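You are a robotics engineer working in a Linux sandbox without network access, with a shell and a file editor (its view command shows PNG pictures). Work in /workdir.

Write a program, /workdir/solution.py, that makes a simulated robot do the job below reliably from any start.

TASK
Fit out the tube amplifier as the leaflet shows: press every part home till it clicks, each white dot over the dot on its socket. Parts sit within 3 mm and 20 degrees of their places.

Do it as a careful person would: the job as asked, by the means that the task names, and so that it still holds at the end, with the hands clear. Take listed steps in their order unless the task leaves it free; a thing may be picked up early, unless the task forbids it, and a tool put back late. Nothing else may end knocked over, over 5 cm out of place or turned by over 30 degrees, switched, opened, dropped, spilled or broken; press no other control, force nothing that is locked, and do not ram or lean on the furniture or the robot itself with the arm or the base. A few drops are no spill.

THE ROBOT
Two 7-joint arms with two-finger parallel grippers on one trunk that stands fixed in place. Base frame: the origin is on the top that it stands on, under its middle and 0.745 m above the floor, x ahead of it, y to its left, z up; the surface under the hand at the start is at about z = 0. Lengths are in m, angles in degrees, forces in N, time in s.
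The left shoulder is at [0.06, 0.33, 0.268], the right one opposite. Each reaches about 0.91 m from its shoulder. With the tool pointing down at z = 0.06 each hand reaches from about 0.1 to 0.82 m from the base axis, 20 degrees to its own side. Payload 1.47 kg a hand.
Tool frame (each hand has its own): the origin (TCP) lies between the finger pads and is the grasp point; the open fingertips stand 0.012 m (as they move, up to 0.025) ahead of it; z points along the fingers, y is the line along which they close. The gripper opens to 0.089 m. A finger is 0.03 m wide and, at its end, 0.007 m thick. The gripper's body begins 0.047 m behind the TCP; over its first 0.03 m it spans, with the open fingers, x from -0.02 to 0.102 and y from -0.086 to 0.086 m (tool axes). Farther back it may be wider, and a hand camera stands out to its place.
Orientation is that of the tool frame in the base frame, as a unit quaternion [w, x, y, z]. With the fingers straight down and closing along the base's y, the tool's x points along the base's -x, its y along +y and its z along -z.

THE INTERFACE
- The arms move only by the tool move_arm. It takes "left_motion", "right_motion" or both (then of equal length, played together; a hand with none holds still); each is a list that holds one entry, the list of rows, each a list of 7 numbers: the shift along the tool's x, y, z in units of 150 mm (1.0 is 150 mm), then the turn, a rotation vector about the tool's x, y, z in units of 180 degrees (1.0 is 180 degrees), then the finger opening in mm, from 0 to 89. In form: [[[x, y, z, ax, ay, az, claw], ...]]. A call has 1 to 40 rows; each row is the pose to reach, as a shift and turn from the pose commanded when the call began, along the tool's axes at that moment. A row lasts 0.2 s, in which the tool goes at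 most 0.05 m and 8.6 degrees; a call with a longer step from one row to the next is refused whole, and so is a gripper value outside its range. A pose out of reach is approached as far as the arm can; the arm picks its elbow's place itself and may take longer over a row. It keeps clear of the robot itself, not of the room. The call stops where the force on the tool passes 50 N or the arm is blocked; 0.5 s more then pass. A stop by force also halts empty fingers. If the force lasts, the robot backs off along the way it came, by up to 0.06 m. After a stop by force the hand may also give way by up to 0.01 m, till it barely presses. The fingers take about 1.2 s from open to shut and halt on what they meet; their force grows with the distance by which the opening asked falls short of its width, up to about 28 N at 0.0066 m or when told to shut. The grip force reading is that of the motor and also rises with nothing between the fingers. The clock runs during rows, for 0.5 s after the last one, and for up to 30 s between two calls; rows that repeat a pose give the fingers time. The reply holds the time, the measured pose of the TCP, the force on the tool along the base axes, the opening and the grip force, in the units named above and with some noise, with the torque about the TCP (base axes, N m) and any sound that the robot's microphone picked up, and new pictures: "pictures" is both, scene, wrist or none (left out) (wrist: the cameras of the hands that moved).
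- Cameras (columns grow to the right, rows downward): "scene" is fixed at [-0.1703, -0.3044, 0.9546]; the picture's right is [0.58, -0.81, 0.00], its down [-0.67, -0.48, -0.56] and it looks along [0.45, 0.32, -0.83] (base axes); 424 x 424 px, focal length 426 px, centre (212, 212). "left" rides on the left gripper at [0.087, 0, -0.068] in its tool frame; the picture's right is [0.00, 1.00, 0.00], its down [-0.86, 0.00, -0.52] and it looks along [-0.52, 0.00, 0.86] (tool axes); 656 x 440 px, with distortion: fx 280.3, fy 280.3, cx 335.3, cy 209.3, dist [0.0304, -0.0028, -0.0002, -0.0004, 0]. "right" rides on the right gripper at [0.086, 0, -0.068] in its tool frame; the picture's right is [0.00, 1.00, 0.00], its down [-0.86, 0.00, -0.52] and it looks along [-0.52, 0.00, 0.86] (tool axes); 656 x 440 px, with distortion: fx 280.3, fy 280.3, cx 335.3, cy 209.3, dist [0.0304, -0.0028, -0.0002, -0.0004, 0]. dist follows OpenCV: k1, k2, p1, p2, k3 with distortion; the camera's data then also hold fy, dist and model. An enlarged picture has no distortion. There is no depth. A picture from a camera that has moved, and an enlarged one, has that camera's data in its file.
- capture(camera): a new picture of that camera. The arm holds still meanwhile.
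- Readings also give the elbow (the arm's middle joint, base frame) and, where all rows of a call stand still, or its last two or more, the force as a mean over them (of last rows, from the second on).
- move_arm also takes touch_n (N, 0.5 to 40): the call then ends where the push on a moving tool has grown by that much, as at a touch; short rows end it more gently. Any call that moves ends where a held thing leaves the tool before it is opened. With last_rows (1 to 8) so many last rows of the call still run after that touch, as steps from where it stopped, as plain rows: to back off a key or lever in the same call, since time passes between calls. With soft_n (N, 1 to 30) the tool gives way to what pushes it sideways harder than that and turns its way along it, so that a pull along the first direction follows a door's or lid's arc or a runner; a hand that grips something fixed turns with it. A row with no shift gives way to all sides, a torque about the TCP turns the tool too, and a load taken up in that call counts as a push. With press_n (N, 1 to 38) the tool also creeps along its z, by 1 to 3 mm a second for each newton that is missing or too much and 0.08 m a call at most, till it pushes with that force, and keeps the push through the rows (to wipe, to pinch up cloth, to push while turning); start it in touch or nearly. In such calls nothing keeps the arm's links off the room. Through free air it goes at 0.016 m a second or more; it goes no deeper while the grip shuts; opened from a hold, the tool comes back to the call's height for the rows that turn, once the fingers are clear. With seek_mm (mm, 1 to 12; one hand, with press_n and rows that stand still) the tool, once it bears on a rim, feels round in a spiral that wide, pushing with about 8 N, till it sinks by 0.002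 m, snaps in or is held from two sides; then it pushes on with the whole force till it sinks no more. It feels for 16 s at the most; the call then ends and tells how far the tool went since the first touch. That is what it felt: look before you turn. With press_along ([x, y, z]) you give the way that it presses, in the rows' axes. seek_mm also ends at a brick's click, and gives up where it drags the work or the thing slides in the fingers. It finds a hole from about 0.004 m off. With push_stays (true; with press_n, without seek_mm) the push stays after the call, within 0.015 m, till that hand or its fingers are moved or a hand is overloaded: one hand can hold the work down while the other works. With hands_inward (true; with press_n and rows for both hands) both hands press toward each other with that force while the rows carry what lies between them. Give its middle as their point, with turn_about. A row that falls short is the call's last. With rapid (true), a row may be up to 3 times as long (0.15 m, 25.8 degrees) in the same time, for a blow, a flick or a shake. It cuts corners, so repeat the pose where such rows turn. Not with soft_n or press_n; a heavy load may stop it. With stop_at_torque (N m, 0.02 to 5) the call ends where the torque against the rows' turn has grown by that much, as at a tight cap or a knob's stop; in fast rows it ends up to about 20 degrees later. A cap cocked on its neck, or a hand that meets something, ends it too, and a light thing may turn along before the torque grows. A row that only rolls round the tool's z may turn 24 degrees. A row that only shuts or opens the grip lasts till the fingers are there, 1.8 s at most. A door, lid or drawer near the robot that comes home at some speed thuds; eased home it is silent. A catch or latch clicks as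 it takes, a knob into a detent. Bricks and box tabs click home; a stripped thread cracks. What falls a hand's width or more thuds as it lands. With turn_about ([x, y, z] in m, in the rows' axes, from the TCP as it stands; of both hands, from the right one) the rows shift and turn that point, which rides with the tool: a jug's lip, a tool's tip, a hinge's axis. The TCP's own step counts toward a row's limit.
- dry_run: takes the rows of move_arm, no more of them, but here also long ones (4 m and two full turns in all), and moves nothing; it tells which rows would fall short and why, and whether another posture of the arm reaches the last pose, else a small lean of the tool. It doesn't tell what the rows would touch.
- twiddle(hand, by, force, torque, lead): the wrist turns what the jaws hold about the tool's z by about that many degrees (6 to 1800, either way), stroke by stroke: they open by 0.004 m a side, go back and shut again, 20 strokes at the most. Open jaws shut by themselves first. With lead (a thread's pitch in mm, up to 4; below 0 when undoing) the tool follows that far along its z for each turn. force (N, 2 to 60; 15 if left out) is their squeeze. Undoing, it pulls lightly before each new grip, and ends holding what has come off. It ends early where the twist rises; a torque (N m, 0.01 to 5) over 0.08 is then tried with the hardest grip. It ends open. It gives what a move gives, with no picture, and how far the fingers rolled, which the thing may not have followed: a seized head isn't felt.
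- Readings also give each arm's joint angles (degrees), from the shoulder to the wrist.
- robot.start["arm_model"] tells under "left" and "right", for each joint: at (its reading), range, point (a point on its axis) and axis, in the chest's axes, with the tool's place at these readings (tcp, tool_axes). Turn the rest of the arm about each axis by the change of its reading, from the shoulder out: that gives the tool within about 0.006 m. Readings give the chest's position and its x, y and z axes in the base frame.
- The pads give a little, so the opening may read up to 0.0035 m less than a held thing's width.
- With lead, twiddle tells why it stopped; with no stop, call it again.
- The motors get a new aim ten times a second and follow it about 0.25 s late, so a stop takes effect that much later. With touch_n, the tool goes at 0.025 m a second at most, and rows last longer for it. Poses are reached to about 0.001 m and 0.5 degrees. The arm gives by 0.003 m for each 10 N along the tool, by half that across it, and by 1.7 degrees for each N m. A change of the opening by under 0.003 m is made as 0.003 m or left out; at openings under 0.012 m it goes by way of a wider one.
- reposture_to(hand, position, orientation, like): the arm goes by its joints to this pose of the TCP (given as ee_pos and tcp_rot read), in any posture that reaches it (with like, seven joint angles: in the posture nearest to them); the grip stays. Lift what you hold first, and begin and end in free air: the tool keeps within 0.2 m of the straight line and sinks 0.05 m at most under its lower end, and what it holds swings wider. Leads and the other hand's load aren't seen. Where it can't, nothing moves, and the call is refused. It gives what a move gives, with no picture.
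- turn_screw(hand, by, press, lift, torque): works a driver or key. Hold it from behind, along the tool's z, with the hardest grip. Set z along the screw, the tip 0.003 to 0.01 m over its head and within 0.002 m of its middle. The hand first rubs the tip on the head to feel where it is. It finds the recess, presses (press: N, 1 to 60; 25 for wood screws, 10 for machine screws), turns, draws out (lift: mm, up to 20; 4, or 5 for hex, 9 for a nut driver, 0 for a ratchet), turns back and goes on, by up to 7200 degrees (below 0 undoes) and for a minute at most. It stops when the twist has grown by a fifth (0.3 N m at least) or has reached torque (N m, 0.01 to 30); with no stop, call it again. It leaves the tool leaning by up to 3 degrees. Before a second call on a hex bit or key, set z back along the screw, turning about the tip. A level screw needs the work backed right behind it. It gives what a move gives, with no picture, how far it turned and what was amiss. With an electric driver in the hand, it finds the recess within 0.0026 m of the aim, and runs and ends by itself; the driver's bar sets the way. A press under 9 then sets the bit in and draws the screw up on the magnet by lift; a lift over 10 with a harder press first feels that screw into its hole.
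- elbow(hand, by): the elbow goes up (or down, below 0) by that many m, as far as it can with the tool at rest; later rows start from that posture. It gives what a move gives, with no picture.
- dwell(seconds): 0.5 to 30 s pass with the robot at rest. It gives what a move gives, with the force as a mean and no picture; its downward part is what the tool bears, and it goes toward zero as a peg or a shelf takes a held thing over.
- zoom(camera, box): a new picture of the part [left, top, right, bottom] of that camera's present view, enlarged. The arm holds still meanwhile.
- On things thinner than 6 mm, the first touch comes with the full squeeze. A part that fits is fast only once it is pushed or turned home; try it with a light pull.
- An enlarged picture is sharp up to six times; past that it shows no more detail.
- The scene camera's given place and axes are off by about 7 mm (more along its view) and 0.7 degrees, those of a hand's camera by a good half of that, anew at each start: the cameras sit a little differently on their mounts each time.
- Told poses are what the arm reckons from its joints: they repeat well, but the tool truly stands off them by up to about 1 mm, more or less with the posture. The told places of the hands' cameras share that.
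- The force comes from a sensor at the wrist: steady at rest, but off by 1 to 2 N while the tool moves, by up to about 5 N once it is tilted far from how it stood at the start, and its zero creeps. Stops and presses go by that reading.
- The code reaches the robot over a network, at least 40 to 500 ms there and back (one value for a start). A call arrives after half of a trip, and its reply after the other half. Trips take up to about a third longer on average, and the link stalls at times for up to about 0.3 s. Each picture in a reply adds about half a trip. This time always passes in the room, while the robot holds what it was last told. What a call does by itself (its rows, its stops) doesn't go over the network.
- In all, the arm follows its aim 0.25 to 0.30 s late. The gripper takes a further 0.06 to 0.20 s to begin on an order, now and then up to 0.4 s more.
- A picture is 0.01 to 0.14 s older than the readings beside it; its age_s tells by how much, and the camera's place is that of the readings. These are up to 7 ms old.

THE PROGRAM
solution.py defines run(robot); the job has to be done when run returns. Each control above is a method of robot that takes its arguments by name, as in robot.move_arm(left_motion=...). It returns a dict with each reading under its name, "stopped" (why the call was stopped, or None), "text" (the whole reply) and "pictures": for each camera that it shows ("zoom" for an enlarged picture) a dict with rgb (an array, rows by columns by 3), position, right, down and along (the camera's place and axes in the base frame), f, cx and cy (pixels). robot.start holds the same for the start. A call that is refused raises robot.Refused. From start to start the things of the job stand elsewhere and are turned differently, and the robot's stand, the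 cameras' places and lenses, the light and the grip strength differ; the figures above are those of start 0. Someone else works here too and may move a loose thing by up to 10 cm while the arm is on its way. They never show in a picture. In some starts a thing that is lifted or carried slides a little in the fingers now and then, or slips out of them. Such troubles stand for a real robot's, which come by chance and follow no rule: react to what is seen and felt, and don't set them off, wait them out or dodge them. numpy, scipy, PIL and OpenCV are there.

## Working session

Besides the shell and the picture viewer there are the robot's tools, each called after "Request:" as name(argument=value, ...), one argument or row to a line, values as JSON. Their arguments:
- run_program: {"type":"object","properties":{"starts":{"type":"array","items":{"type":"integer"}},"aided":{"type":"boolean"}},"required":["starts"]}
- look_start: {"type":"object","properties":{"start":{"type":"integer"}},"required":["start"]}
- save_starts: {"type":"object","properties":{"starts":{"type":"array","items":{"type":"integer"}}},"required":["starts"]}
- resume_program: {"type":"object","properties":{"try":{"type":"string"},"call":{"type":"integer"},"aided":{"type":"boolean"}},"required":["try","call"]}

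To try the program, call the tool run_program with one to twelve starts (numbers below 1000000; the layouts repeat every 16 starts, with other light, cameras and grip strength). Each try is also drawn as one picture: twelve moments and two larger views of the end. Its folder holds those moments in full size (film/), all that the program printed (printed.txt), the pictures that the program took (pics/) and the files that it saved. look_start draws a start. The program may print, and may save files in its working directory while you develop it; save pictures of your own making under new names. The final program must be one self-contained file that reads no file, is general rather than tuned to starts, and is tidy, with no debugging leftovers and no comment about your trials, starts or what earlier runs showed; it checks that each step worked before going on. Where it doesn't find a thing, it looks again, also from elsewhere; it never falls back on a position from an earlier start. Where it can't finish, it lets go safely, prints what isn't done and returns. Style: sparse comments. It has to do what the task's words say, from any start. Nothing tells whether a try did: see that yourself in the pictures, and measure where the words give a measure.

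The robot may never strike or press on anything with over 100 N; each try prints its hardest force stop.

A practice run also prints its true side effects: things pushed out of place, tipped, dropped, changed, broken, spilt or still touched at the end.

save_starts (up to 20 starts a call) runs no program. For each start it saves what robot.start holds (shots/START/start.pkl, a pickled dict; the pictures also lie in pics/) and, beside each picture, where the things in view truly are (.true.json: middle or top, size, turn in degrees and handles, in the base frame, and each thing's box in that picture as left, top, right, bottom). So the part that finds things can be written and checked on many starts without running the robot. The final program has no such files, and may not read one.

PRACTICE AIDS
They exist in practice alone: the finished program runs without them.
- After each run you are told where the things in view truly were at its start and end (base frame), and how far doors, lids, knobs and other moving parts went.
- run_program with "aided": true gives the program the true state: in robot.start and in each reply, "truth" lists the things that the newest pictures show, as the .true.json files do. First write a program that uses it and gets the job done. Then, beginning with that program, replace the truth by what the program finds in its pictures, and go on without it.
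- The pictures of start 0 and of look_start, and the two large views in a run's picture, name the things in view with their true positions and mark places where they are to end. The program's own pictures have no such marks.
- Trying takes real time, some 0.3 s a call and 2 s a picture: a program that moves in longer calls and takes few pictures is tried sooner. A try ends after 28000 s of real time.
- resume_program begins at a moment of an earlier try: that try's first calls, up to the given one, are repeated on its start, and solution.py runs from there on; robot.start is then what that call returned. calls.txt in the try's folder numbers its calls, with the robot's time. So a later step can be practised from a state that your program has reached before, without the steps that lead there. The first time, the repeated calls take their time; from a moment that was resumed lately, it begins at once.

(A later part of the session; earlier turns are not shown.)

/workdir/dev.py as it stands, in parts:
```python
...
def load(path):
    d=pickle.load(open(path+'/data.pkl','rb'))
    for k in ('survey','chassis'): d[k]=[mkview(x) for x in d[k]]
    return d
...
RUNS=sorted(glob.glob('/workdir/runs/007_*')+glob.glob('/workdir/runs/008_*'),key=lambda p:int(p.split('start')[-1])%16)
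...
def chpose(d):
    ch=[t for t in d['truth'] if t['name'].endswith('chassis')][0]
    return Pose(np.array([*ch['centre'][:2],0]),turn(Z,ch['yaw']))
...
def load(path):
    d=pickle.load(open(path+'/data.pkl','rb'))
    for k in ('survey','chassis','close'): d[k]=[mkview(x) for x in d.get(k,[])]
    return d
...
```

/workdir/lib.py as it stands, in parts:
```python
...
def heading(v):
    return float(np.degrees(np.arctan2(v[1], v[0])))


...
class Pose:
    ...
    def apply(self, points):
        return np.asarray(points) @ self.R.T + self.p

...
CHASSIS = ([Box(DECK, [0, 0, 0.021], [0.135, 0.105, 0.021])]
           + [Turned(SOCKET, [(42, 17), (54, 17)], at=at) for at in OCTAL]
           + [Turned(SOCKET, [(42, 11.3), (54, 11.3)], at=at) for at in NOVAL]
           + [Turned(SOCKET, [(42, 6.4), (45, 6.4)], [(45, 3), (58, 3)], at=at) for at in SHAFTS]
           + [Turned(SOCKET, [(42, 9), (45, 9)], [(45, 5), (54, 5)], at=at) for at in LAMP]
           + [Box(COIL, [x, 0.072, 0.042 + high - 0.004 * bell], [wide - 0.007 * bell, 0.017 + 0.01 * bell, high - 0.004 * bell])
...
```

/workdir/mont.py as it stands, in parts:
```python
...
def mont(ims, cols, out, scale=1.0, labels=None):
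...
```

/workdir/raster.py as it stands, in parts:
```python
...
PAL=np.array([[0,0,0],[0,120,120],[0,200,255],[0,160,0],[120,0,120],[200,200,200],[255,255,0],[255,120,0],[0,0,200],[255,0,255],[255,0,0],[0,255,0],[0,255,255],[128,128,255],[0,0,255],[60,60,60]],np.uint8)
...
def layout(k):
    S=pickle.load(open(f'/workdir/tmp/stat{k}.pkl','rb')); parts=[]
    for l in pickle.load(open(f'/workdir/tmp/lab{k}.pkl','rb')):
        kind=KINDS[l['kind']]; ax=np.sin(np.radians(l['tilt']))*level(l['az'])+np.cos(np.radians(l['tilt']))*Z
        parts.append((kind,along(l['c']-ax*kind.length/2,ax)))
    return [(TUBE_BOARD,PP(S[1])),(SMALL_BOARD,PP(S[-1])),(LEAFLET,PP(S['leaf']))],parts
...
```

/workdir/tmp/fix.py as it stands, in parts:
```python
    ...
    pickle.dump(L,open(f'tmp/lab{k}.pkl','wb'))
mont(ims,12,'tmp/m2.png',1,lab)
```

```bash
cd /workdir && cat src/a_base.py src/b_arm.py src/c_shapes.py
```

```text
"""Fit out the tube amplifier: find the parts, stand them up between the two hands, press them home."""
import itertools
from dataclasses import dataclass, field

import cv2
import numpy as np
from scipy.optimize import least_squares
from scipy.spatial.transform import Rotation

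X, Y, Z = np.eye(3)
DOWN = np.diag([-1.0, 1.0, -1.0])
OPEN = 0.089


class Setback(Exception):
    """A step did not work out; the caller looks again and retries."""


def unit(v):
    v = np.asarray(v, float)
    return v / max(np.linalg.norm(v), 1e-12)


def cross(a, b):
    return np.array([a[1] * b[2] - a[2] * b[1], a[2] * b[0] - a[0] * b[2], a[0] * b[1] - a[1] * b[0]])


def rodrigues(w):
    return cv2.Rodrigues(np.asarray(w, float))[0]


def rotvec(R):
    return Rotation.from_matrix(R).as_rotvec()


def turn(axis, degrees):
    return rodrigues(unit(axis) * np.radians(degrees))


def wrap(degrees):
    return (degrees + 180.0) % 360.0 - 180.0


def heading(v):
    return float(np.degrees(np.arctan2(v[1], v[0])))


def level(degrees):
    return np.array([np.cos(np.radians(degrees)), np.sin(np.radians(degrees)), 0.0])


def angle(a, b):
    return float(np.degrees(np.arccos(np.clip(unit(a) @ unit(b), -1, 1))))


def swing(a, b):
    """Rotation vector of the shortest turn from direction a to direction b."""
    return unit(cross(a, b)) * np.radians(angle(a, b))


def frame(z, x):
    z = unit(z)
    x = unit(x - (x @ z) * z)
    return np.column_stack([x, cross(z, x), z])


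def pointing_down(camera_side):
    return frame(-Z, level(camera_side))


@dataclass
class Pose:
    p: np.ndarray = field(default_factory=lambda: np.zeros(3))
    R: np.ndarray = field(default_factory=lambda: np.eye(3))

    def __matmul__(self, other):
        return Pose(self.p + self.R @ other.p, self.R @ other.R)

    def inverse(self):
        return Pose(-self.R.T @ self.p, self.R.T)

    def apply(self, points):
        return np.asarray(points) @ self.R.T + self.p

    def local(self, points):
        return (np.asarray(points) - self.p) @ self.R

    def shifted(self, by):
        return Pose(self.p + by, self.R)

    def advanced(self, by):
        return self.shifted(by * self.axis)

    def rolled(self, degrees):
        return Pose(self.p, self.R @ turn(Z, degrees))

    def gap(self, other):
        return np.linalg.norm(self.p - other.p), np.degrees(np.linalg.norm(rotvec(self.R.T @ other.R)))

    @property
    def axis(self):
        return self.R[:, 2]


# ---------------------------------------------------------------- arms

class Chain:
    """Kinematics of one arm, used to foresee whether a path stays in reach."""

    def __init__(self, model, chest):
        self.chest = chest
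        self.at = np.radians(model["at"])
        self.low, self.high = np.radians(model["range"]).T
        self.points = np.array(model["point"])
        self.axes = np.array([unit(a) for a in model["axis"]])
        self.tool = Pose(np.array(model["tcp"]), np.array(model["tool_axes"]).T)

    def forward(self, q):
        R, p = self.chest.R, self.chest.p
        points, axes = np.empty((7, 3)), np.empty((7, 3))
        for i in range(7):
            points[i], axes[i] = R @ self.points[i] + p, R @ self.axes[i]
            R = R @ rodrigues(self.axes[i] * (q[i] - self.at[i]))
            p = points[i] - R @ self.points[i]
        return Pose(p, R) @ self.tool, points, axes

    def step_to(self, q, goal, rounds=3):
        for _ in range(rounds):
            tool, points, axes = self.forward(q)
            error = np.r_[goal.p - tool.p, 0.25 * cv2.Rodrigues(goal.R @ tool.R.T)[0].ravel()]
            if np.abs(error).max() < 0.001:
                break
            J = np.vstack([np.cross(axes, tool.p - points).T, 0.25 * axes.T])
            move = J.T @ np.linalg.solve(J @ J.T + 1e-4 * np.eye(6), error)
            J = J * ((q + move > self.low) & (q + move < self.high))
            move = J.T @ np.linalg.solve(J @ J.T + 1e-4 * np.eye(6), error)
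            q = np.clip(q + move * min(1.0, 0.5 / max(np.abs(move).max(), 1e-9)), self.low, self.high)
        else:
            tool = self.forward(q)[0]
            error = np.r_[goal.p - tool.p, 0.25 * cv2.Rodrigues(goal.R @ tool.R.T)[0].ravel()]
        return q, np.abs(error).max()

    def strain(self, q):
        """Grows as a joint nears its end or the elbow straightens."""
        room = np.degrees(np.minimum(q - self.low, self.high - q))
        room[3] = min(room[3] * 2, np.degrees(q[3]) - 25)
        return float(np.sum(np.clip(1 - room / 20, 0, None) ** 2))

    def follow(self, q, poses):
        """Joint angles at the end of a path and the worst strain on it; infinite if out of reach."""
        worst = 0.0
        for pose in poses:
            q, error = self.step_to(q, pose, 5)
            if error > 0.003:
                return q, np.inf
            worst = max(worst, self.strain(q))
        return q, 0.5 * worst + self.strain(q)


def between(a, b, laps=0, stride=0.04, twist=7.5):
    """Poses from a to b: the lean and the yaw change evenly, with extra whole laps of yaw."""
    leans = [swing(-Z, pose.axis) for pose in (a, b)]
    yaws = [heading((rodrigues(-lean) @ pose.R)[:, 0]) for lean, pose in zip(leans, (a, b))]
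    sweep = wrap(yaws[1] - yaws[0]) + 360 * laps
    turning = abs(sweep) + np.degrees(np.linalg.norm(leans[1] - leans[0]))
    count = int(np.ceil(max(np.linalg.norm(b.p - a.p) / stride, turning / twist, 1)))
    return [Pose(a.p + t * (b.p - a.p),
                 rodrigues(leans[0] + t * (leans[1] - leans[0])) @ pointing_down(yaws[0] + t * sweep))
            for t in np.arange(1, count + 1) / count]


class View:
    """An undistorted picture with its camera."""

    def __init__(self, picture, hand=None, tool=None, opening=OPEN):
        self.hand, self.tool, self.opening = hand, tool, opening
        self.rgb = np.ascontiguousarray(picture["rgb"][:, :, :3])
        self.f = float(picture["f"])
        self.centre = np.array([picture["cx"], picture["cy"]], float) - 0.5
        if "dist" in picture:
            K = np.array([[self.f, 0, self.centre[0]], [0, picture.get("fy", self.f), self.centre[1]], [0, 0, 1]])
            plain = K.copy()
            plain[1, 1] = self.f
            maps = cv2.initUndistortRectifyMap(K, np.asarray(picture["dist"], float), None, plain,
                                               self.rgb.shape[1::-1], cv2.CV_32FC1)
            self.rgb = cv2.remap(self.rgb, *maps, cv2.INTER_CUBIC, borderMode=cv2.BORDER_REPLICATE)
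        self.told = Pose(np.array(picture["position"], float),
                         frame(np.array(picture["along"]), np.array(picture["right"])))
        self.pose = self.told
        self.size = np.array(self.rgb.shape[1::-1])
        self.cache = {}

    def project(self, points):
        c = self.pose.local(points)
        return self.centre + self.f * c[..., :2] / np.maximum(c[..., 2:], 1e-3)

    def rays(self, pixels):
        d = (np.asarray(pixels, float) - self.centre) / self.f
        return np.concatenate([d, np.ones(d.shape[:-1] + (1,))], -1) @ self.pose.R.T

    def on_plane(self, pixels, z):
        d = self.rays(pixels)
        return self.pose.p + d * ((z - self.pose.p[2]) / np.minimum(d[..., 2:], -1e-3))

    def inside(self, pixels, margin=0):
        return np.all((pixels >= margin) & (pixels <= self.size - 1 - margin), -1)


class Hand:
    """One arm with its gripper and camera."""

    def __init__(self, robot, name):
        start = robot.start
        self.robot, self.name = robot, name
        self.side = 1 if name == "left" else -1
        chest = Pose(np.array(start["chest position"]), np.array(start["chest axes"]).T)
        self.chain = Chain(start["arm_model"][name], chest)
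        self.shoulder = chest.apply(self.chain.points[0])
        self.asked = OPEN
        self.aim = None
        self.read(start)
        self.aim = self.tool
        first = View(start["pictures"][name])
        self.mount = self.tool.inverse() @ first.told
        self.lens = first.f, first.centre, first.size
        self.trim = Pose()
        self.held = None

    def read(self, reply):
        w, x, y, z = reply[self.name + "_tcp_rot"]
        self.tool = Pose(np.array(reply[self.name + "_ee_pos"], float), Rotation.from_quat([x, y, z, w]).as_matrix())
        self.q = np.radians(reply[self.name + "_joint angles"])
        self.force = np.array(reply[self.name + "_contact_force"], float)
        self.width = float(reply[self.name + "_grip_width"])
        self.reply = reply

    def rows(self, poses, opening):
        steps = [self.aim.inverse() @ pose for pose in poses]
        return [[*map(float, s.p / 0.15), *map(float, rotvec(s.R) / np.pi), 1000 * float(opening)] for s in steps]

    def play(self, poses, opening=None, **options):
        """Run one call; the aim is taken from the readings whenever the tool did not get there."""
        opening = self.asked if opening is None else float(np.clip(opening, 0, OPEN))
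        reply = self.robot.move_arm(**{self.name + "_motion": [self.rows(poses, opening)]}, **options)
        self.asked = opening
        self.read(reply)
        off, turned = self.tool.gap(poses[-1])
        steered = any(key in options for key in ("press_n", "soft_n"))
        self.aim = poses[-1] if off < 0.002 and turned < 1 and not (reply["stopped"] or steered) else self.tool
        return reply

    def run(self, poses, opening=None, picture=False, **options):
        """Follow a path of any length, in as many calls as it needs."""
        poses = list(poses)
        while True:
            count = 1
            while count < min(len(poses), 38) and self.aim.gap(poses[count])[1] < 165:
                count += 1
            part, poses = poses[:count], poses[count:]
            lead = between(self.aim, part[0], stride=0.047, twist=8.3)[:-1]
            rows = (lead + part + ([] if poses else part[-1:]))[:40]
            extra = {"pictures": "wrist"} if picture and not poses else {}
            reply = self.play(rows, opening, **options, **extra)
            if reply["stopped"] or not poses:
                return reply

    def route(self, goals, start=None, q=None, coarse=False):
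        """The path through the goals that winds the wrist least badly: (poses, last joints, strain)."""
        start, q = (self.aim, self.q) if start is None else (start, q)
        poses, total = [], 0.0
        for goal in goals:
            best = None
            for laps in (0, 1, -1):
                rough = between(start, goal, laps, 0.08, 20)
                if len(rough) > 24:
                    continue
                end, strain = self.chain.follow(q, rough)
                strain += 0.002 * len(rough)
                if best is None or strain < best[0]:
                    best = strain, laps, end
                if strain < 0.1:
                    break
            total += best[0]
            if not np.isfinite(total):
                return [], q, np.inf
            if not coarse:
                poses += between(start, goal, best[1])
            start, q = goal, best[2]
        return poses, q, total

    def go(self, *goals, opening=None, picture=False):
        poses, _, strain = self.route(goals)
        if not np.isfinite(strain):
            raise Setback(f"the {self.name} hand cannot reach its goal")
        reply = self.run(poses, opening, picture)
        off, turned = self.tool.gap(goals[-1])
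        if reply["stopped"] or off > 0.006 or turned > 2.5:
            raise Setback(f"the {self.name} hand stopped short: {reply['stopped']}")
        return self.view(reply["pictures"][self.name]) if picture else None

    def view(self, picture):
        view = View(picture, self.name, self.tool, self.width)
        view.pose = view.told @ self.trim
        return view

    def camera_at(self, eye, target, side):
        """Tool pose that puts the camera at eye, on the given side of the tool, with target clear of the fingers."""
        sight = frame(target - eye, cross(Z, -level(side)))
        return Pose(np.asarray(eye, float), sight.copy() @ turn(X, -12)) @ self.mount.inverse()

    def capture(self):
        return self.view(self.robot.capture(camera=self.name)["pictures"][self.name])

    def zoom(self, points):
        """Enlarged picture that holds the given points."""
        f, centre, size = self.lens
        c = (self.tool @ self.mount @ self.trim).local(points)
        pixels = centre + f * c[:, :2] / np.maximum(c[:, 2:], 0.01)
        middle = (pixels.min(0) + pixels.max(0)) / 2
        half = size / 2 * np.clip(np.max(np.ptp(pixels, axis=0) / size), 1 / 5, 1)
        middle = np.clip(middle, half, size - half)
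        box = [float(round(v, 1)) for v in (*(middle - half), *(middle + half))]
        return self.view(self.robot.zoom(camera=self.name, box=box)["pictures"]["zoom"])


# ---------------------------------------------------------------- shapes

ROOM, BOARD, RACK, DECK, COIL, SHEET, SOCKET, FINGER = range(8)


def lathe(profile, sides=32):
    around = np.linspace(0, 2 * np.pi, sides, endpoint=False)
    return np.array([[r * np.cos(a), r * np.sin(a), s] for s, r in profile for a in around])


class Turned:
    """A round body made of convex pieces, each a list of (height over the foot, radius) in mm."""

    def __init__(self, label, *pieces, at=(0, 0)):
        self.label, self.at = label, np.array([*at, 0.0])
        pieces = [np.array(piece, float) / 1000 for piece in pieces]
        self.meshes = [lathe(piece) + self.at for piece in pieces]
        self.profile = np.vstack(pieces)
        self.length, self.radius = self.profile.max(0)

    def radius_at(self, s):
        return np.interp(s, *self.profile.T)

    def distance(self, points):
        s, r = points[..., 2], np.hypot(points[..., 0] - self.at[0], points[..., 1] - self.at[1])
        radial, axial = r - self.radius_at(s), np.maximum(self.profile[0, 0] - s, s - self.length)
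        return np.hypot(np.maximum(radial, 0), np.maximum(axial, 0)) + np.minimum(np.maximum(radial, axial), 0)


class Box:
    def __init__(self, label, middle, half, R=np.eye(3)):
        self.label, self.pose, self.half = label, Pose(np.array(middle, float), R), np.array(half, float)
        self.meshes = [self.pose.apply(np.array(list(itertools.product((-1, 1), repeat=3))) * self.half)]

    def distance(self, points):
        d = np.abs(self.pose.local(points)) - self.half
        return np.linalg.norm(np.maximum(d, 0), axis=-1) + np.minimum(d.max(-1), 0)


class Kind(Turned):
    """A sort of part. Gripped from above, the fingertips reach down to `reach`; from the side, to one of `waists`."""

    def __init__(self, label, name, *pieces, reach, waists=(), dot=None):
        super().__init__(label, *pieces)
        self.name, self.reach, self.waists, self.dot = name, reach, waists, dot


RECTIFIER = Kind(8, "rectifier tube", [(0, 9.3), (10, 9.3)], [(10, 15.5), (28, 15.5)],
                 [(28, 14), (60, 19), (65, 19.4), (70, 19), (89, 12.3)], [(89, 12.3), (100, 10.5), (106, 3.5)],
                 reach=0.057, waists=(0.024, 0.016, 0.034), dot=0.020)
POWER = Kind(9, "power tube", [(0, 9.3), (10, 9.3)], [(10, 15.5), (30, 15.5)],
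             [(30, 14.2), (83, 14.2), (89, 11.7), (93, 7.2), (95, 2)],
             reach=0.060, waists=(0.024, 0.016, 0.032, 0.048), dot=0.020)
CAPACITOR = Kind(10, "capacitor", [(0, 9.3), (10, 9.3)], [(10, 15.5), (22, 16), (69.5, 16), (71, 14.5)],
                 reach=0.050, waists=(0.028, 0.020, 0.012, 0.036), dot=0.016)
SMALL = Kind(11, "small tube", [(0, 6.7), (8.5, 6.7)], [(8.5, 9.3), (10, 10.4), (45.5, 10.4), (53, 5.5), (57, 1)],
             reach=0.031, waists=(0.012, 0.007, 0.017))
SHIELD = Kind(12, "shield", [(0, 14), (62, 14), (64, 12)], reach=0.040, waists=(0.020, 0.012, 0.004, 0.028))
KNOB = Kind(13, "knob", [(0, 12.3), (14, 12.3), (17, 10.5)], reach=0.003)
JEWEL = Kind(14, "pilot jewel", [(0, 9.5), (10, 9.5), (15, 7.3), (18, 4)], reach=0.003)
KINDS = [RECTIFIER, POWER, CAPACITOR, SMALL, SHIELD, KNOB, JEWEL]

OCTAL = [(x, 0.008) for x in (0, 0.056, -0.056, 0.108, -0.108)] + [(0.110, -0.044), (-0.110, -0.044)]
NOVAL = [(x, -0.040) for x in (0, 0.055, -0.055)]
SHAFTS = [(x, -0.082) for x in (0, 0.055, -0.055)]
LAMP = [(0.110, -0.085)]

CHASSIS = ([Box(DECK, [0, 0, 0.021], [0.135, 0.105, 0.021])]
           + [Turned(SOCKET, [(42, 17), (54, 17)], at=at) for at in OCTAL]
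           + [Turned(SOCKET, [(42, 11.3), (54, 11.3)], at=at) for at in NOVAL]
           + [Turned(SOCKET, [(42, 6.4), (45, 6.4)], [(45, 3), (58, 3)], at=at) for at in SHAFTS]
           + [Turned(SOCKET, [(42, 9), (45, 9)], [(45, 5), (54, 5)], at=at) for at in LAMP]
           + [Box(COIL, [x, 0.072, 0.042 + high - 0.004 * bell], [wide - 0.007 * bell, 0.017 + 0.01 * bell, high - 0.004 * bell])
              for x, wide, high in ((-0.091, 0.031, 0.029), (0, 0.038, 0.038), (0.091, 0.031, 0.029)) for bell in (0, 1)])
PLANK = Box(BOARD, [0, 0, 0.005], [0.135, 0.14, 0.005])
TUBE_BOARD = [PLANK, Box(RACK, [0, 0.085, 0.016], [0.124, 0.023, 0.006]), Box(RACK, [0, 0, 0.016], [0.11, 0.023, 0.006])]
SMALL_BOARD = [PLANK, Box(RACK, [0, 0.085, 0.016], [0.105, 0.018, 0.006])]
LEAN = turn(X, -28)
LEAFLET = [Box(SHEET, np.array([0, -0.0965, 0]) + LEAN @ [0, 0.001, 0.15], [0.21, 0.001, 0.15], LEAN)]


def fingertip(opening):
    """How far the fingertips stand ahead of the TCP; they swing on links."""
    return np.sqrt(0.055 ** 2 - (opening / 2 - 0.009) ** 2) - 0.030


def gripper(opening):
    """Convex pieces in the tool frame: three for each finger, then body, wrist, plug and camera."""
    def prism(corners, back, front):
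        return np.array([[x, y, z] for x in (back, front) for y, z in corners])

    def block(back, front, half, near, far):
        return prism([(-half, near), (half, near), (half, far), (-half, far)], back, front)

    h, t = opening / 2, fingertip(opening)
    finger = [prism([(h, t), (h + 0.007, t), (h + 0.011, t - 0.036), (h, t - 0.036)], -0.015, 0.015),
              prism([(h + 0.001, t - 0.036), (h + 0.012, t - 0.036), (h + 0.034, t - 0.056), (h + 0.004, t - 0.052)], -0.014, 0.014),
              prism([(h + 0.004, t - 0.05), (h + 0.034, t - 0.056), (h + 0.043, t - 0.072), (0.045, -0.1), (0.014, -0.076)], -0.012, 0.012)]
    body = np.vstack([block(-0.022, 0.022, 0.036, -0.047, -0.06), block(-0.037, 0.037, 0.052, -0.1, -0.14)])
    wrist = lathe([(-0.14, 0.04), (-0.27, 0.05)], 12)
    return finger + [piece * [1, -1, 1] for piece in finger] + [
        body, wrist, block(-0.056, -0.03, 0.014, -0.08, -0.12), block(0.06, 0.102, 0.023, -0.056, -0.105)]


def along(foot, axis):
    axis = unit(axis)
    return Pose(np.asarray(foot, float), frame(axis, X if abs(axis[0]) < 0.8 else Y))


def outline(meshes, pose, view, spacing=3.0):
    """Points on the silhouette of a union of convex meshes, in its own frame, with outward picture normals."""
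    hulls = []
    for mesh in meshes:
        pixels = view.project(pose.apply(mesh))
        order = cv2.convexHull(pixels.astype(np.float32), clockwise=False, returnPoints=False).ravel()
        hulls.append((mesh[order], pixels[order]))
    points, normals = [], []
    for i, (corners, pixels) in enumerate(hulls):
        edges = np.roll(pixels, -1, 0) - pixels
        lengths = np.linalg.norm(edges, axis=1) + 1e-9
        ends = np.cumsum(lengths)
        marks = np.arange(spacing / 2, ends[-1], max(spacing, ends[-1] / 150))
        k = np.searchsorted(ends, marks)
        t = 1 - (ends[k] - marks) / lengths[k]
        at = pixels[k] + t[:, None] * edges[k]
        free = view.inside(at, 2)
        for j, (_, other) in enumerate(hulls):
            if j != i:
                side = np.roll(other, -1, 0) - other
                side = side / (np.linalg.norm(side, axis=1, keepdims=True) + 1e-9)
                d = at[:, None] - other
                free &= (d[..., 0] * side[:, 1] - d[..., 1] * side[:, 0]).max(1) > 1.0
        points.append((corners[k] + t[:, None] * (np.roll(corners, -1, 0) - corners)[k])[free])
        normals.append((edges[k, ::-1] * [1, -1] / lengths[k, None])[free])
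    return np.vstack(points), np.vstack(normals)


def sample(image, pixels):
    flat = pixels.reshape(-1, 2).astype(np.float32)
    pad = -len(flat) % 256
    grid = np.vstack([flat, np.zeros((pad + 256, 2), np.float32)]).reshape(-1, 256, 2)
    values = cv2.remap(image, grid, None, cv2.INTER_LINEAR, borderMode=cv2.BORDER_REPLICATE)
    return values.reshape((-1,) + image.shape[2:])[:len(flat)].reshape(pixels.shape[:-1] + image.shape[2:])
```

```bash
cd /workdir && (nohup nice python3 train.py net1 - 25000 0.01 "[('a*',1)]" > tmp/train1.log 2>&1 &) ; cat dev.py raster.py exp/common.py exp/collect2.py build.py; sleep 60; cat tmp/train1.log
```

```text
import pickle, glob, numpy as np, cv2
import lib
from lib import *
from mont import mont
np.set_printoptions(precision=4,suppress=True,linewidth=170)
def mkview(d):
    v=View.__new__(View); v.__dict__.update(d); v.told=Pose(*d['told']); v.pose=v.told; v.tool=Pose(*d['tool']); v.cache={}
    return v
def load(path):
    d=pickle.load(open(path+'/data.pkl','rb'))
    for k in ('survey','chassis'): d[k]=[mkview(x) for x in d[k]]
    return d
def bgr(im): return np.ascontiguousarray(im[:,:,::-1])
RUNS=sorted(glob.glob('/workdir/runs/007_*')+glob.glob('/workdir/runs/008_*'),key=lambda p:int(p.split('start')[-1])%16)
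def ortho(v,P,z,x0,x1,y0,y1,res,img=None):
    xs=np.arange(x0,x1,res); ys=np.arange(y1,y0,-res)
    g=np.stack([*np.meshgrid(xs,ys),np.full((len(ys),len(xs)),z)],-1)
    u=v.project(P.apply(g)).astype(np.float32)
    return cv2.remap(v.rgb if img is None else img,u[...,0],u[...,1],cv2.INTER_CUBIC)
def chpose(d):
    ch=[t for t in d['truth'] if t['name'].endswith('chassis')][0]
    return Pose(np.array([*ch['centre'][:2],0]),turn(Z,ch['yaw']))
def loadc(r):
    d=load(r); x=pickle.load(open('/workdir/tmp/calib.pkl','rb'))[r]
    for v in d['survey']+d['chassis']:
        t=x[3:9] if v.hand=='left' else x[9:15]
        v.pose=v.told@Pose(t[:3],rodrigues(t[3:]))
    C0=chpose(d); d['C']=Pose(C0.p+[x[0],x[1],0],C0.R@turn(Z,x[2])); return d
def PP(x): return Pose(np.array([x[0],x[1],0]),turn(Z,x[2]))
def wire(im,v,pose,box,col=(0,255,0)):
    u=v.project(pose.apply(box.corners))
    for i in range(8):
        for b in (1,2,4):
            if not i&b: cv2.line(im,tuple((u[i]*16).astype(int).tolist()),tuple((u[i|b]*16).astype(int).tolist()),col,1,cv2.LINE_AA,4)
def mkview(d):
    v=View.__new__(View); v.__dict__.update(d); v.told=Pose(*d['told']); v.pose=v.told; v.tool=Pose(*d['tool']); v.cache={}
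    if 'jpg' in d: v.rgb=cv2.imdecode(d['jpg'],1)
    return v
def load(path):
    d=pickle.load(open(path+'/data.pkl','rb'))
    for k in ('survey','chassis','close'): d[k]=[mkview(x) for x in d.get(k,[])]
    return d
RUNS+=sorted(glob.glob('/workdir/runs/015_*')+glob.glob('/workdir/runs/016_*'),key=lambda p:int(p.split('start')[-1])%16)
def loadc(r):
    d=load(r); x=pickle.load(open('/workdir/tmp/calib.pkl','rb'))[r]
    for v in d['survey']+d['chassis']+d['close']:
        t=x[3:9] if v.hand=='left' else x[9:15]
        v.pose=v.told@Pose(t[:3],rodrigues(t[3:]))
    C0=chpose(d); d['C']=Pose(C0.p+[x[0],x[1],0],C0.R@turn(Z,x[2])); return d
def hull(im,v,pts,col=(0,255,0)):
    c=v.pose.local(pts); pts=pts[c[:,2]>.005]
    if len(pts)<3: return
    h=cv2.convexHull((np.clip(v.project(pts),-5000,5000)*16).astype(np.int32)); cv2.polylines(im,[h],True,col,1,cv2.LINE_AA,4)
"""ids: 0..7 classes, 16+i part instance i, 255 ignore"""
from dev import *
from scipy.spatial import ConvexHull
_EQ={}
def planes(m):
    k=m.tobytes()
    if k not in _EQ:
        if len(_EQ)>3000: _EQ.clear()
        e=ConvexHull(m).equations; _EQ[k]=e[np.unique(np.round(e,5),axis=0,return_index=True)[1]].astype(np.float32)
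    return _EQ[k]
def cast(v,pose,m,D):
    W,H=v.size; c=v.pose.local(pose.apply(m))
    if c[:,2].max()<.01: return None
    if c[:,2].min()>.01:
        u=v.centre+v.f*c[:,:2]/c[:,2:]; x0,y0=np.clip(np.floor(u.min(0)),0,v.size).astype(int); x1,y1=np.clip(np.ceil(u.max(0))+1,0,v.size).astype(int)
        if x1<=x0 or y1<=y0: return None
    else: x0,y0,x1,y1=0,0,W,H
    e=planes(m); rel=pose.inverse()@v.pose; n=(e[:,:3]@rel.R).astype(np.float32); off=(e[:,:3]@rel.p+e[:,3]).astype(np.float32)
    d=D[y0:y1,x0:x1]; lo=np.full(d.shape[:2],.005,np.float32); hi=np.full(d.shape[:2],9,np.float32)
    with np.errstate(all='ignore'):
        for a,b in zip(n,off):
            den=d[...,0]*a[0]+d[...,1]*a[1]+a[2]; t=-b/den
            lo=np.where(den<0,np.maximum(lo,t),lo); hi=np.where(den>0,np.minimum(hi,t),hi)
    return (slice(y0,y1),slice(x0,x1)),np.where(lo<hi,lo,np.inf)
WEDGE=np.vstack([LEAFLET[0].meshes[0]+[0,.003,0],[[x,.1,0] for x in(-.21,.21)]])
ARM=lathe([(-.26,.06),(-.36,.07)],12)
def raster(v,fixtures,parts,hands):
    """fixtures [(shapes,pose)], parts [(kind,pose)], hands [(tool,opening,own)]"""
    W,H=v.size; D=((np.stack(np.meshgrid(np.arange(W),np.arange(H)),-1)-v.centre)/v.f).astype(np.float32)
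    z=np.full((H,W),np.inf,np.float32); ids=np.zeros((H,W),np.uint8); rough=np.zeros((H,W),np.uint8)
    def draw(pose,m,i,r=0):
        h=cast(v,pose,m,D)
        if h is None: return
        s,t=h; k=t<z[s]; z[s][k]=t[k]; ids[s][k]=i; rough[s][k]=r
    for shapes,P in fixtures:
        for s in shapes:
            for m in s.meshes: draw(P,m,s.label,1 if s.label==COIL else 0)
        if shapes is LEAFLET: draw(P,WEDGE,255)
    for i,(kind,P) in enumerate(parts):
        for m in kind.meshes: draw(P,m,16+i)
    for tool,w,own in hands:
        for j,m in enumerate(gripper(w)):
            if own and j>6: break
            draw(tool,m,FINGER if j<6 else 255,4 if j in(0,3) else 2 if own else 3)
        if not own: draw(tool,ARM,255,3)
    k=v.f/280
    for r,n in((1,1.6*k),(2,11*k),(3,7*k),(4,2.5*k)):
        m=(rough==r).astype(np.uint8); ker=cv2.getStructuringElement(cv2.MORPH_ELLIPSE,(2*int(n)+1,)*2)
        band=cv2.dilate(m,ker)>cv2.erode(m,ker)
        ids[band&~((rough==4)&(r!=4))&~((r in(1,3))&(ids>=16)&(ids<255))]=255
    ends=np.array([np.r_[kind.label,v.project(P.p),v.project(P.apply([0,0,kind.length])),v.pose.local(P.apply([0,0,kind.length/2]))[2]/v.f*1000] for kind,P in parts]).reshape(-1,6)
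    return ids,ends
PAL=np.array([[0,0,0],[0,120,120],[0,200,255],[0,160,0],[120,0,120],[200,200,200],[255,255,0],[255,120,0],[0,0,200],[255,0,255],[255,0,0],[0,255,0],[0,255,255],[128,128,255],[0,0,255],[60,60,60]],np.uint8)
def paint(rgb,ids,ends):
    lut=np.full(256,15); lut[:8]=range(8); lut[16:16+len(ends)]=ends[:,0]; c=lut[ids]
    e=(cv2.morphologyEx(ids,cv2.MORPH_GRADIENT,np.ones((2,2)))>0)
    im=(bgr(rgb)*.75+PAL[c]*.25).astype(np.uint8); im[c==15]=im[c==15]//2+60; return im
def layout(k):
    S=pickle.load(open(f'/workdir/tmp/stat{k}.pkl','rb')); parts=[]
    for l in pickle.load(open(f'/workdir/tmp/lab{k}.pkl','rb')):
        kind=KINDS[l['kind']]; ax=np.sin(np.radians(l['tilt']))*level(l['az'])+np.cos(np.radians(l['tilt']))*Z
        parts.append((kind,along(l['c']-ax*kind.length/2,ax)))
    return [(TUBE_BOARD,PP(S[1])),(SMALL_BOARD,PP(S[-1])),(LEAFLET,PP(S['leaf']))],parts
def shrink(v,k):
    w,h=(v.size*k).astype(int); v.rgb=cv2.resize(v.rgb[:int(h/k),:int(w/k)],(w,h),interpolation=cv2.INTER_AREA); v.centre=(v.centre+.5)*k-.5; v.f*=k; v.size=np.array([w,h])
def store(name,items):
    os.makedirs('/workdir/ds',exist_ok=True); meta=[]; at=0
    with open(f'/workdir/ds/{name}.bin','wb') as f:
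        for rgb,ids,ends,scale in items:
            a=np.dstack([rgb,ids]); f.write(a.tobytes())
            vis=np.bincount(ids.ravel(),minlength=256); so=np.argwhere(ids==SOCKET)[::40,::-1].astype(np.int16)
            meta.append(dict(at=at,shape=a.shape,ends=ends,vis=vis[16:16+len(ends)],scale=scale,sock=so)); at+=a.size
    pickle.dump(meta,open(f'/workdir/ds/{name}.pkl','wb'))
import os
if __name__=='__main__':
    import sys
    for n in map(int,sys.argv[1:]):
        d=loadc(RUNS[n]); fx,parts=layout(n%16); items=[]; V=d['survey']+d['chassis']+d['close']
        for v,c in zip(V,pickle.load(open(RUNS[n]+'/cams.pkl','rb'))):
            own=Pose(*c)@v.pose.inverse()@v.tool; v.pose=Pose(*c)
            if v.f>700: shrink(v,.5)
            ids,ends=raster(v,fx+[(CHASSIS,d['C'])],parts,[(own,v.opening,True)])
            items.append((v.rgb,ids,ends,(v.pose.p[2]-.03)/v.f*1000))
        store(f'a{n}',items)
        if n==16: mont([paint(*items[i][:3]) for i in (0,1,2,8,10,12,16,17,30)],3,'tmp/m.png',.8)
import pickle, time, re
np.set_printoptions(precision=4,suppress=True,linewidth=170)
PICS=[]
def keep(v,tag=''):
    PICS.append(v.__dict__|{'told':(v.told.p,v.told.R),'pose':None,'tool':(v.tool.p,v.tool.R),'tag':tag,'cache':{}})
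def say(h,tag):
    r=h.reply
    extra=[l for l in r['text'].split('\n') if not re.match(r'(left|right)[_ ]|chest|time_s|truth|stopped',l)]
    print(f"{tag}: t={r['time_s']:.0f} p={h.tool.p} F={h.force} w={h.width*1000:.1f} g={r[h.name+'_grip_force']} stop={(r['stopped'] or '')[:22]}",' | '.join(extra)[:300])
def things(h,name):
    for t in h.reply.get('truth',[]):
        if name in t['name']: print('   ',t['name'],t['centre'],t['yaw'],t['tilt'])
def labels(k):
    out=[]
    for l in pickle.load(open(f'/workdir/tmp/lab{k}.pkl','rb')):
        kind=KINDS[l['kind']]; ax=np.sin(np.radians(l['tilt']))*level(l['az'])+np.cos(np.radians(l['tilt']))*Z
        out.append((kind,along(np.array(l['true'])-ax*kind.length/2,ax)))
    return out
def resumed(robot,start,asked):
    s=pickle.load(open(f'/workdir/shots/{start}/start.pkl','rb'))
    class Fake: start=s
    L,R=Hand(Fake,'left'),Hand(Fake,'right')
    for h,a in zip((L,R),asked): h.robot=robot; h.read(robot.start); h.aim=h.tool; h.asked=a
    ch=[t for t in s['truth'] if t['name'].endswith('chassis')][0] if 'truth' in s else [t for t in pickle.load(open('/workdir/tmp/truth.pkl','rb'))[start%16] if t['name'].endswith('chassis')][0]
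    return L,R,Pose(np.array([*ch['centre'][:2],0]),turn(Z,ch['yaw']))
def pack(v,tag=''):
    d={k:x for k,x in v.__dict__.items() if k not in('rgb','cache')}
    return d|{'told':(v.told.p,v.told.R),'pose':None,'tool':(v.tool.p,v.tool.R),'tag':tag,'jpg':cv2.imencode('.jpg',v.rgb,[1,96,cv2.IMWRITE_JPEG_SAMPLING_FACTOR,cv2.IMWRITE_JPEG_SAMPLING_FACTOR_444])[1]}
def run(robot):
    L,R=Hand(robot,'left'),Hand(robot,'right')
    rng=np.random.default_rng()
    out={'truth':list(robot.start['truth']),'survey':[],'chassis':[],'close':[]}
    ch=[t for t in robot.start['truth'] if t['name'].endswith('chassis')][0]
    def merge(h):
        for t in h.reply['truth']:
            if not any(t['name']==o['name'] and np.linalg.norm(np.subtract(t['centre'],o['centre']))<.004 for o in out['truth']): out['truth'].append(t)
    def look(h,x,y,z=0.34):
        e=np.array([x,y,z])+rng.uniform(-.025,.025,3)
        try:
            out['survey'].append(pack(h.go(h.camera_at(e,e-Z,rng.uniform(-20,20)),picture=True))); merge(h)
        except Setback as s: print(h.name,x,y,s)
    C=Pose(np.array([*ch['centre'][:2],0]),turn(Z,ch['yaw']))
    def chassis(h):
        mid=C.apply([0,-.02,0.05])
        rad=heading(mid-h.shoulder)
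        for d,z,off in [(0,0.30,0.0),(90,0.26,0.06),(-90,0.26,0.06)]:
            e=np.array([mid[0],mid[1],z])+off*level(rad+d)
            try:
                h.go(h.camera_at(e,mid,rad+d))
                out['chassis'].append(pack(h.zoom(C.apply([[x,y,0.05] for x in(-.13,.13) for y in (-.1,.08)]))))
            except Setback as s: print(h.name,d,s)
    def close(h):
        ps=[t for t in out['truth'] if max(t['size'])<.12 and (t['centre'][1]-C.p[1])*h.side>0 and t['centre'][0]<.47]
        ps=[ps[i] for i in rng.permutation(len(ps))[:6]]
        for t in sorted(ps,key=lambda t:t['centre'][1]*h.side):
            c=np.array(t['centre']); side=heading(c-h.shoulder)+rng.uniform(-80,80)
            e=c*[1,1,0]+rng.uniform(0,.1)*level(side)+Z*rng.uniform(.24,.27); e[0]=min(e[0],.47)
            try:
                out['close'].append(pack(h.go(h.camera_at(e,c,side),picture=True))); merge(h)
                out['close'].append(pack(h.zoom(c+np.array([[x,y,0] for x in(-.07,.07) for y in (-.07,.07)]))))
            except Setback as s: print(h.name,'close',s)
    R.go(Pose(np.array([0.30,-0.42,0.32]),pointing_down(90)))
    L.go(Pose(np.array([0.30,0.30,0.32]),pointing_down(-90)))
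    for x,y in [(.26,.15),(.46,.18),(.52,.42),(.52,.62),(.28,.60),(.30,.38)]: look(L,x,y)
    L.go(Pose(np.array([0.30,0.30,0.30]),pointing_down(0)))
    chassis(L); close(L)
    L.go(Pose(np.array([0.30,0.42,0.32]),pointing_down(0)))
    for x,y in [(.28,-.38),(.52,-.36),(.46,-.14),(.26,-.12)]: look(R,x,y)
    chassis(R); close(R)
    pickle.dump(out,open('data.pkl','wb'))
import sys, glob
s=''.join(open(f).read() for f in sorted(glob.glob('/workdir/src/*.py')))
open('/workdir/lib.py','w').write(s)
args=sys.argv[1:]
if args!=['lib']:
    for a in args: s+='\n\n'+open(a).read()
    open('/workdir/solution.py','w').write(s)
50 [3.4038 0.1592] 5
500 [1.7368 0.1689] 41
```

View /workdir/start0/pics/000_scene.png

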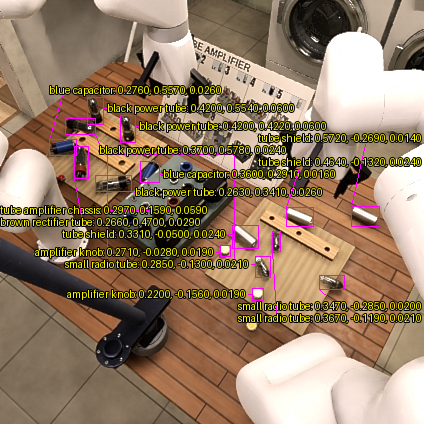

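```bash
cd /workdir && cat exp/t1.py; echo ------; cat exp/t5.py; echo ------; cat refine.py | head -70; cat tmp/train1.log
```

```text
def run(robot):
    L,R=Hand(robot,'left'),Hand(robot,'right')
    ch=[t for t in robot.start['truth'] if t['name'].endswith('chassis')][0]
    C=Pose(np.array([*ch['centre'][:2],0]),turn(Z,ch['yaw']))
    kind,P=[p for p in labels(0) if p[0] is RECTIFIER][0]
    print(P.p,P.axis)
    A,B=L,R
    G=Pose(P.apply([0,0,.024]),frame(-Z,-P.axis))
    G=G.shifted(Z*(0.014+0.0245-G.p[2]))
    A.go(G.shifted(Z*.15),opening=.055); say(A,'above')
    A.run(between(A.aim,G,stride=.02),touch_n=8); say(A,'down')
    A.play([A.aim],0.0); say(A,'shut')
    print(A.reply['text'])
    keep(A.go(G.shifted(Z*.2),picture=True)); say(A,'lift'); things(A,'rect')
    inA=G.inverse()@P
    best=None
    for az in (60,75,90,105,120):
      for tilt in (30,45,60):
        for H in ([.33,0.05,.25],[.40,0.0,.27],[.28,0,.25]):
          zb=np.sin(np.radians(tilt))*level(az)-np.cos(np.radians(tilt))*Z
          za=-np.cos(np.radians(tilt))*level(az)-np.sin(np.radians(tilt))*Z
          TA=Pose(np.array(H),frame(za,zb))
          sa=A.route([TA],coarse=True)[2]
          if not np.isfinite(sa): continue
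          Pt=TA@inA
          for sgn in (1,-1):
            TB=Pose(Pt.apply([0,0,.060+.0245]),frame(-Pt.axis,sgn*TA.R[:,1]))
            sb=B.route([TB.advanced(-.08),TB],coarse=True)[2]
            c=sa+sb+abs(az-90)*.002+abs(tilt-45)*.002
            if best is None or c<best[0]: best=c,az,tilt,H,sgn,TA,TB
    print(best[:5]); TA,TB=best[5:]
    keep(A.go(TA,picture=True)); say(A,'offer'); things(A,'rect')
    keep(B.go(TB.advanced(-.08),opening=.058,picture=True)); say(B,'near'); things(B,'rect')
    B.run(between(B.aim,TB,stride=.02),touch_n=8,picture=True); say(B,'in'); keep(B.view(B.reply['pictures'][B.name]))
    B.play([B.aim],0.0); say(B,'shut'); A.read(B.reply); say(A,'   A')
    A.play([A.aim],0.06); say(A,'open')
    keep(A.go(TA.advanced(-.08),picture=True)); say(A,'back'); things(A,'rect')
    print(B.tool.local([t['centre'] for t in A.reply['truth'] if 'rect' in t['name']]))
    A.go(Pose(np.array([.3,.42,.3]),pointing_down(0)))
    S=C.apply([0,.008,.054])
    inB=TB.inverse()@TA@inA
    foot=inB.p[2]
    T=Pose(S+Z*(foot+.08),pointing_down(30))
    keep(B.go(T,picture=True)); say(B,'over'); things(B,'rect')
    pickle.dump(PICS,open('pics.pkl','wb'))
------
def run(robot):
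    A,B,C=resumed(robot,0,(.06,0))
    def raw(dz,n=1,**k):
        r=robot.move_arm(right_motion=[[[0,0,dz/.15*(i+1)/n,0,0,0,0] for i in range(n)]+[[0,0,dz/.15,0,0,0,0]]],**k); B.read(r); say(B,f'dz {dz} {k}')
    def still(n,**k):
        r=robot.move_arm(right_motion=[[[0,0,0,0,0,0,0]]*n],**k); B.read(r); say(B,f'still {k}')
    say(B,'start')
    raw(-.02); raw(.03,15,touch_n=3); still(3); still(10,press_n=8); B.read(robot.dwell(seconds=1)); say(B,'dwell'); still(3); raw(-.02)
    raw(.03,15,touch_n=3); still(10,press_n=8); still(10,press_n=8); still(10,press_n=8); raw(-.03)
    raw(.045,25,touch_n=25); still(3); B.read(robot.dwell(seconds=1)); say(B,'dwell')
    r=robot.move_arm(right_motion=[[[0,0,0,0,0,0,50]]]); B.read(r); say(B,'open')
    r=robot.move_arm(right_motion=[[[0,0,-.2,0,0,0,50]]*2]); B.read(r); say(B,'up 30')
------
from label0 import *
import sys
SOCK=[(x,.008,.017) for x in(-.108,-.056,0,.056,.108)]+[(x,-.044,.017) for x in(-.11,.11)]+[(x,-.04,.0113) for x in(-.055,0,.055)]
def parts(k): return [(KINDS[l['kind']],mk(KINDS[l['kind']],l['c'],l['tilt'],l['az'])) for l in pickle.load(open(f'tmp/lab{k}.pkl','rb'))]
def snap(v,W,N,coarse=5,rounds=(2.5,1.5,1.2)):
    """Refine the camera on edges at world points W with picture normals N."""
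    if len(W)<25: return 0
    base=v.pose; K=v.f/base.local(W)[:,2]/1000; x=np.zeros(6); dist=np.median(base.local(W)[:,2])
    if coarse:
        sh=np.stack(np.meshgrid(*[np.arange(-coarse,coarse+.1,.5)]*2),-1).reshape(-1,2)
        s=edge(v,v.project(W)[None]+sh[:,None]*K[None,:,None],N[None]).mean(1)-.002*(sh**2).sum(1); b=sh[s.argmax()]/1000/dist
        x[3:5]=b[1],-b[0]
    def put(x): v.pose=base@Pose(x[:3],rodrigues(x[3:]))
    for r in rounds:
        put(x); U=v.project(W); t=np.linspace(-r,r,11)[:,None]*np.maximum(K,1)[None]**.7
        e=edge(v,U[None]+t[...,None]*N[None],N[None])**3*np.hanning(13)[1:-1,None]; w=np.sqrt(e.max(0)); T=U+((e*t).sum(0)/(e.sum(0)+1e-3))[:,None]*N
        def f(x):
            put(x); return np.r_[w*((v.project(W)-T)*N).sum(1)/2.,x[:3]/.002,x[3:]/.008]
        x=least_squares(f,x,x_scale=1e-3,max_nfev=4).x
    put(x); return edge(v,v.project(W),N).mean()
def gather(v,things):
    W=[np.zeros((0,3))];N=[np.zeros((0,2))]
    for meshes,P,sp in things:
        if v.pose.local(P.apply(np.vstack(meshes)))[:,2].min()<.03: continue
        q,n=outline(meshes,P,v,sp*max(1,v.f/500)); w=P.apply(q); ok=fingerfree(v,w); W.append(w[ok]); N.append(n[ok])
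    return np.vstack(W),np.vstack(N)
def socks(C): return [([lathe([(.054,r)])],C@Pose(np.array([x,y,0.])),4) for x,y,r in SOCK]
if __name__=='__main__':
  for k in map(int,sys.argv[1:]):
    D=[loadc(RUNS[k]),loadc(RUNS[k+16])]; PT=[(kd.meshes,P,3) for kd,P in parts(k)]
    for d in D:
        d['all']=d['survey']+d['chassis']+d['close']
        for v in d['all']: snap(v,*gather(v,PT+socks(d['C'])))
    d={'survey':D[0]['survey']+D[1]['survey'],'chassis':[]}; old=pickle.load(open(f'tmp/stat{k}.pkl','rb')); out={}
    ly=round(D[0]['C'].p[1]/.05)*.05
    for side in (1,-1):
        cands=[old[side]]+[[x,ly+side*.305+dy,-90] for x in (.285,.335) for dy in (-.05,0,.05)]; res=[]
        for c in cands:
            vs=good(d,[c[0],c[1],0.01],4); f=lambda x:sum(score([b.corners],PP(x),vs,8) for b in [BOARD]+RACKS[side])
            g=max((f([c[0]+a,c[1]+b,-90+t]),[c[0]+a,c[1]+b,-90+t]) for a in (-.004,0,.004) for b in(-.004,0,.004) for t in (-2.5,0,2.5))
            res.append(polish(f,g[1],[.002,.002,1],2))
        x=max(res,key=lambda r:r[1])[0]; vs=good(d,[x[0],x[1],0.01],7)
        out[side],b=polish(lambda x:sum(score([b.corners],PP(x),vs,5) for b in [BOARD]+RACKS[side]),x,[.001,.001,.4],3); out[side,'s']=b/(1+len(RACKS[side]))
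    res=[]
    for c in [old['leaf']]+[[x,ly+dy,-90] for x in (.545,.595) for dy in (-.05,0,.05)]:
        vs=good(d,[c[0]-.09,c[1],0.01],7); f=lambda x:score([SHEET.corners],PP(x),vs,8)
        g=max((f([c[0]+a,c[1]+b,-90]),[c[0]+a,c[1]+b,-90]) for a in (-.004,0,.004,.008) for b in(-.008,-.004,0,.004,.008))
        res.append(polish(f,g[1],[.002,.002,1],4))
    out['leaf'],out['leaf','s']=max(res,key=lambda r:r[1])
    print(k,*[f"{np.round(out[s],3)} {out[s,'s']:.2f}" for s in (1,-1,'leaf')],flush=True)
    pickle.dump(out,open(f'tmp/stat{k}.pkl','wb'))
    ST=[([b.corners],PP(out[s]),12) for s in (1,-1) for b in [BOARD]+RACKS[s]]
    for r,d in zip((RUNS[k],RUNS[k+16]),D):
        for v in d['all']: snap(v,*gather(v,PT+socks(d['C'])+ST),0,(1.5,1.2))
        pickle.dump([(v.pose.p,v.pose.R) for v in d['all']],open(r+'/cams.pkl','wb'))
50 [3.4038 0.1592] 5
500 [1.7368 0.1689] 41
```

```bash
cd /workdir && export OMP_NUM_THREADS=1 && python3 - <<'E'
from raster import *
for k in range(16):
    d=load(RUNS[k]); C=chpose(d); fx,parts=layout(k)
    print(k,'C',C.p[:2].round(2),round(heading(C.R[:,0])),'boards',[(P.p[:2].round(2).tolist(),round(heading(P.R[:,0]))) for _,P in fx])
E
```

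```text
0 C [0.3  0.16] 177 boards [([0.33, 0.45], -90), ([0.33, -0.15], -90), ([0.59, 0.18], -91)]
1 C [0.28 0.14] -91 boards [([0.34, 0.46], -90), ([0.33, -0.16], -90), ([0.59, 0.15], -90)]
2 C [ 0.32 -0.05] -90 boards [([0.33, 0.27], -88), ([0.34, -0.35], -90), ([0.59, -0.05], -90)]
3 C [0.31 0.11] 8 boards [([0.34, 0.41], -90), ([0.34, -0.22], -88), ([0.59, 0.1], -90)]
4 C [0.21 0.12] -174 boards [([0.28, 0.4], -92), ([0.28, -0.2], -90), ([0.54, 0.1], -90)]
5 C [0.3  0.15] -92 boards [([0.32, 0.45], -92), ([0.33, -0.15], -88), ([0.6, 0.15], -90)]
6 C [0.28 0.05] -92 boards [([0.28, 0.37], -93), ([0.34, -0.25], -90), ([0.6, -0.0], -91)]
7 C [0.24 0.01] -89 boards [([0.28, 0.31], -90), ([0.28, -0.3], -90), ([0.55, 0.0], -90)]
8 C [ 0.21 -0.03] 180 boards [([0.28, 0.26], -92), ([0.29, -0.35], -90), ([0.54, -0.05], -90)]
9 C [0.32 0.15] -90 boards [([0.33, 0.45], -90), ([0.34, -0.16], -90), ([0.59, 0.15], -90)]
10 C [ 0.25 -0.  ] -92 boards [([0.29, 0.31], -90), ([0.28, -0.3], -90), ([0.54, -0.0], -90)]
11 C [0.24 0.11] 2 boards [([0.28, 0.4], -90), ([0.29, -0.2], -92), ([0.55, 0.11], -89)]
12 C [0.26 0.1 ] -90 boards [([0.29, 0.4], -90), ([0.29, -0.2], -90), ([0.55, 0.1], -89)]
13 C [0.33 0.12] 175 boards [([0.33, 0.4], -90), ([0.33, -0.21], -91), ([0.6, 0.11], -90)]
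14 C [0.32 0.04] 2 boards [([0.33, 0.36], -90), ([0.34, -0.25], -90), ([0.6, 0.03], -89)]
15 C [ 0.25 -0.05] -156 boards [([0.34, 0.26], -90), ([0.34, -0.36], -90), ([0.59, -0.05], -90)]
```

```bash
cd /workdir && export OMP_NUM_THREADS=1 && cat tmp/train1.log && python3 - <<'E'
from raster import *
ims=[]
for k in range(16):
    d=load(RUNS[k]); C=chpose(d); fx,parts=layout(k)
    im=np.full((400,720,3),255,np.uint8)
    def px(p): p=np.atleast_2d(p); return np.c_[(0.78-p[:,1])*530,(0.72-p[:,0])*530]
    def poly(pts,col,fill=False):
        h=cv2.convexHull(px(pts).astype(np.int32))
        (cv2.fillPoly(im,[h],col) if fill else cv2.polylines(im,[h],True,col,1))
    for shapes,P in fx+[(CHASSIS,C)]:
        for s in shapes:
            for m in s.meshes: poly(P.apply(m),(120,120,120))
    for kind,P in parts:
        for m in kind.meshes: poly(P.apply(m),tuple(int(x) for x in PAL[kind.label]*.8),True)
        cv2.circle(im,tuple(px(P.p)[0].astype(int).tolist()),3,(0,0,0),-1)
    for y in(.33,-.33): cv2.circle(im,tuple(px([.06,y,0])[0].astype(int).tolist()),int(.065*530),(0,0,0),1)
    cv2.putText(im,str(k),(5,25),0,.9,(0,0,0),2); ims.append(im)
mont(ims[:8],2,'tmp/m.png',1); mont(ims[8:],2,'tmp/m2.png',1)
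E
```

```text
50 [3.4038 0.1592] 5
500 [1.7368 0.1689] 41
1000 [1.1487 0.1617] 81
```

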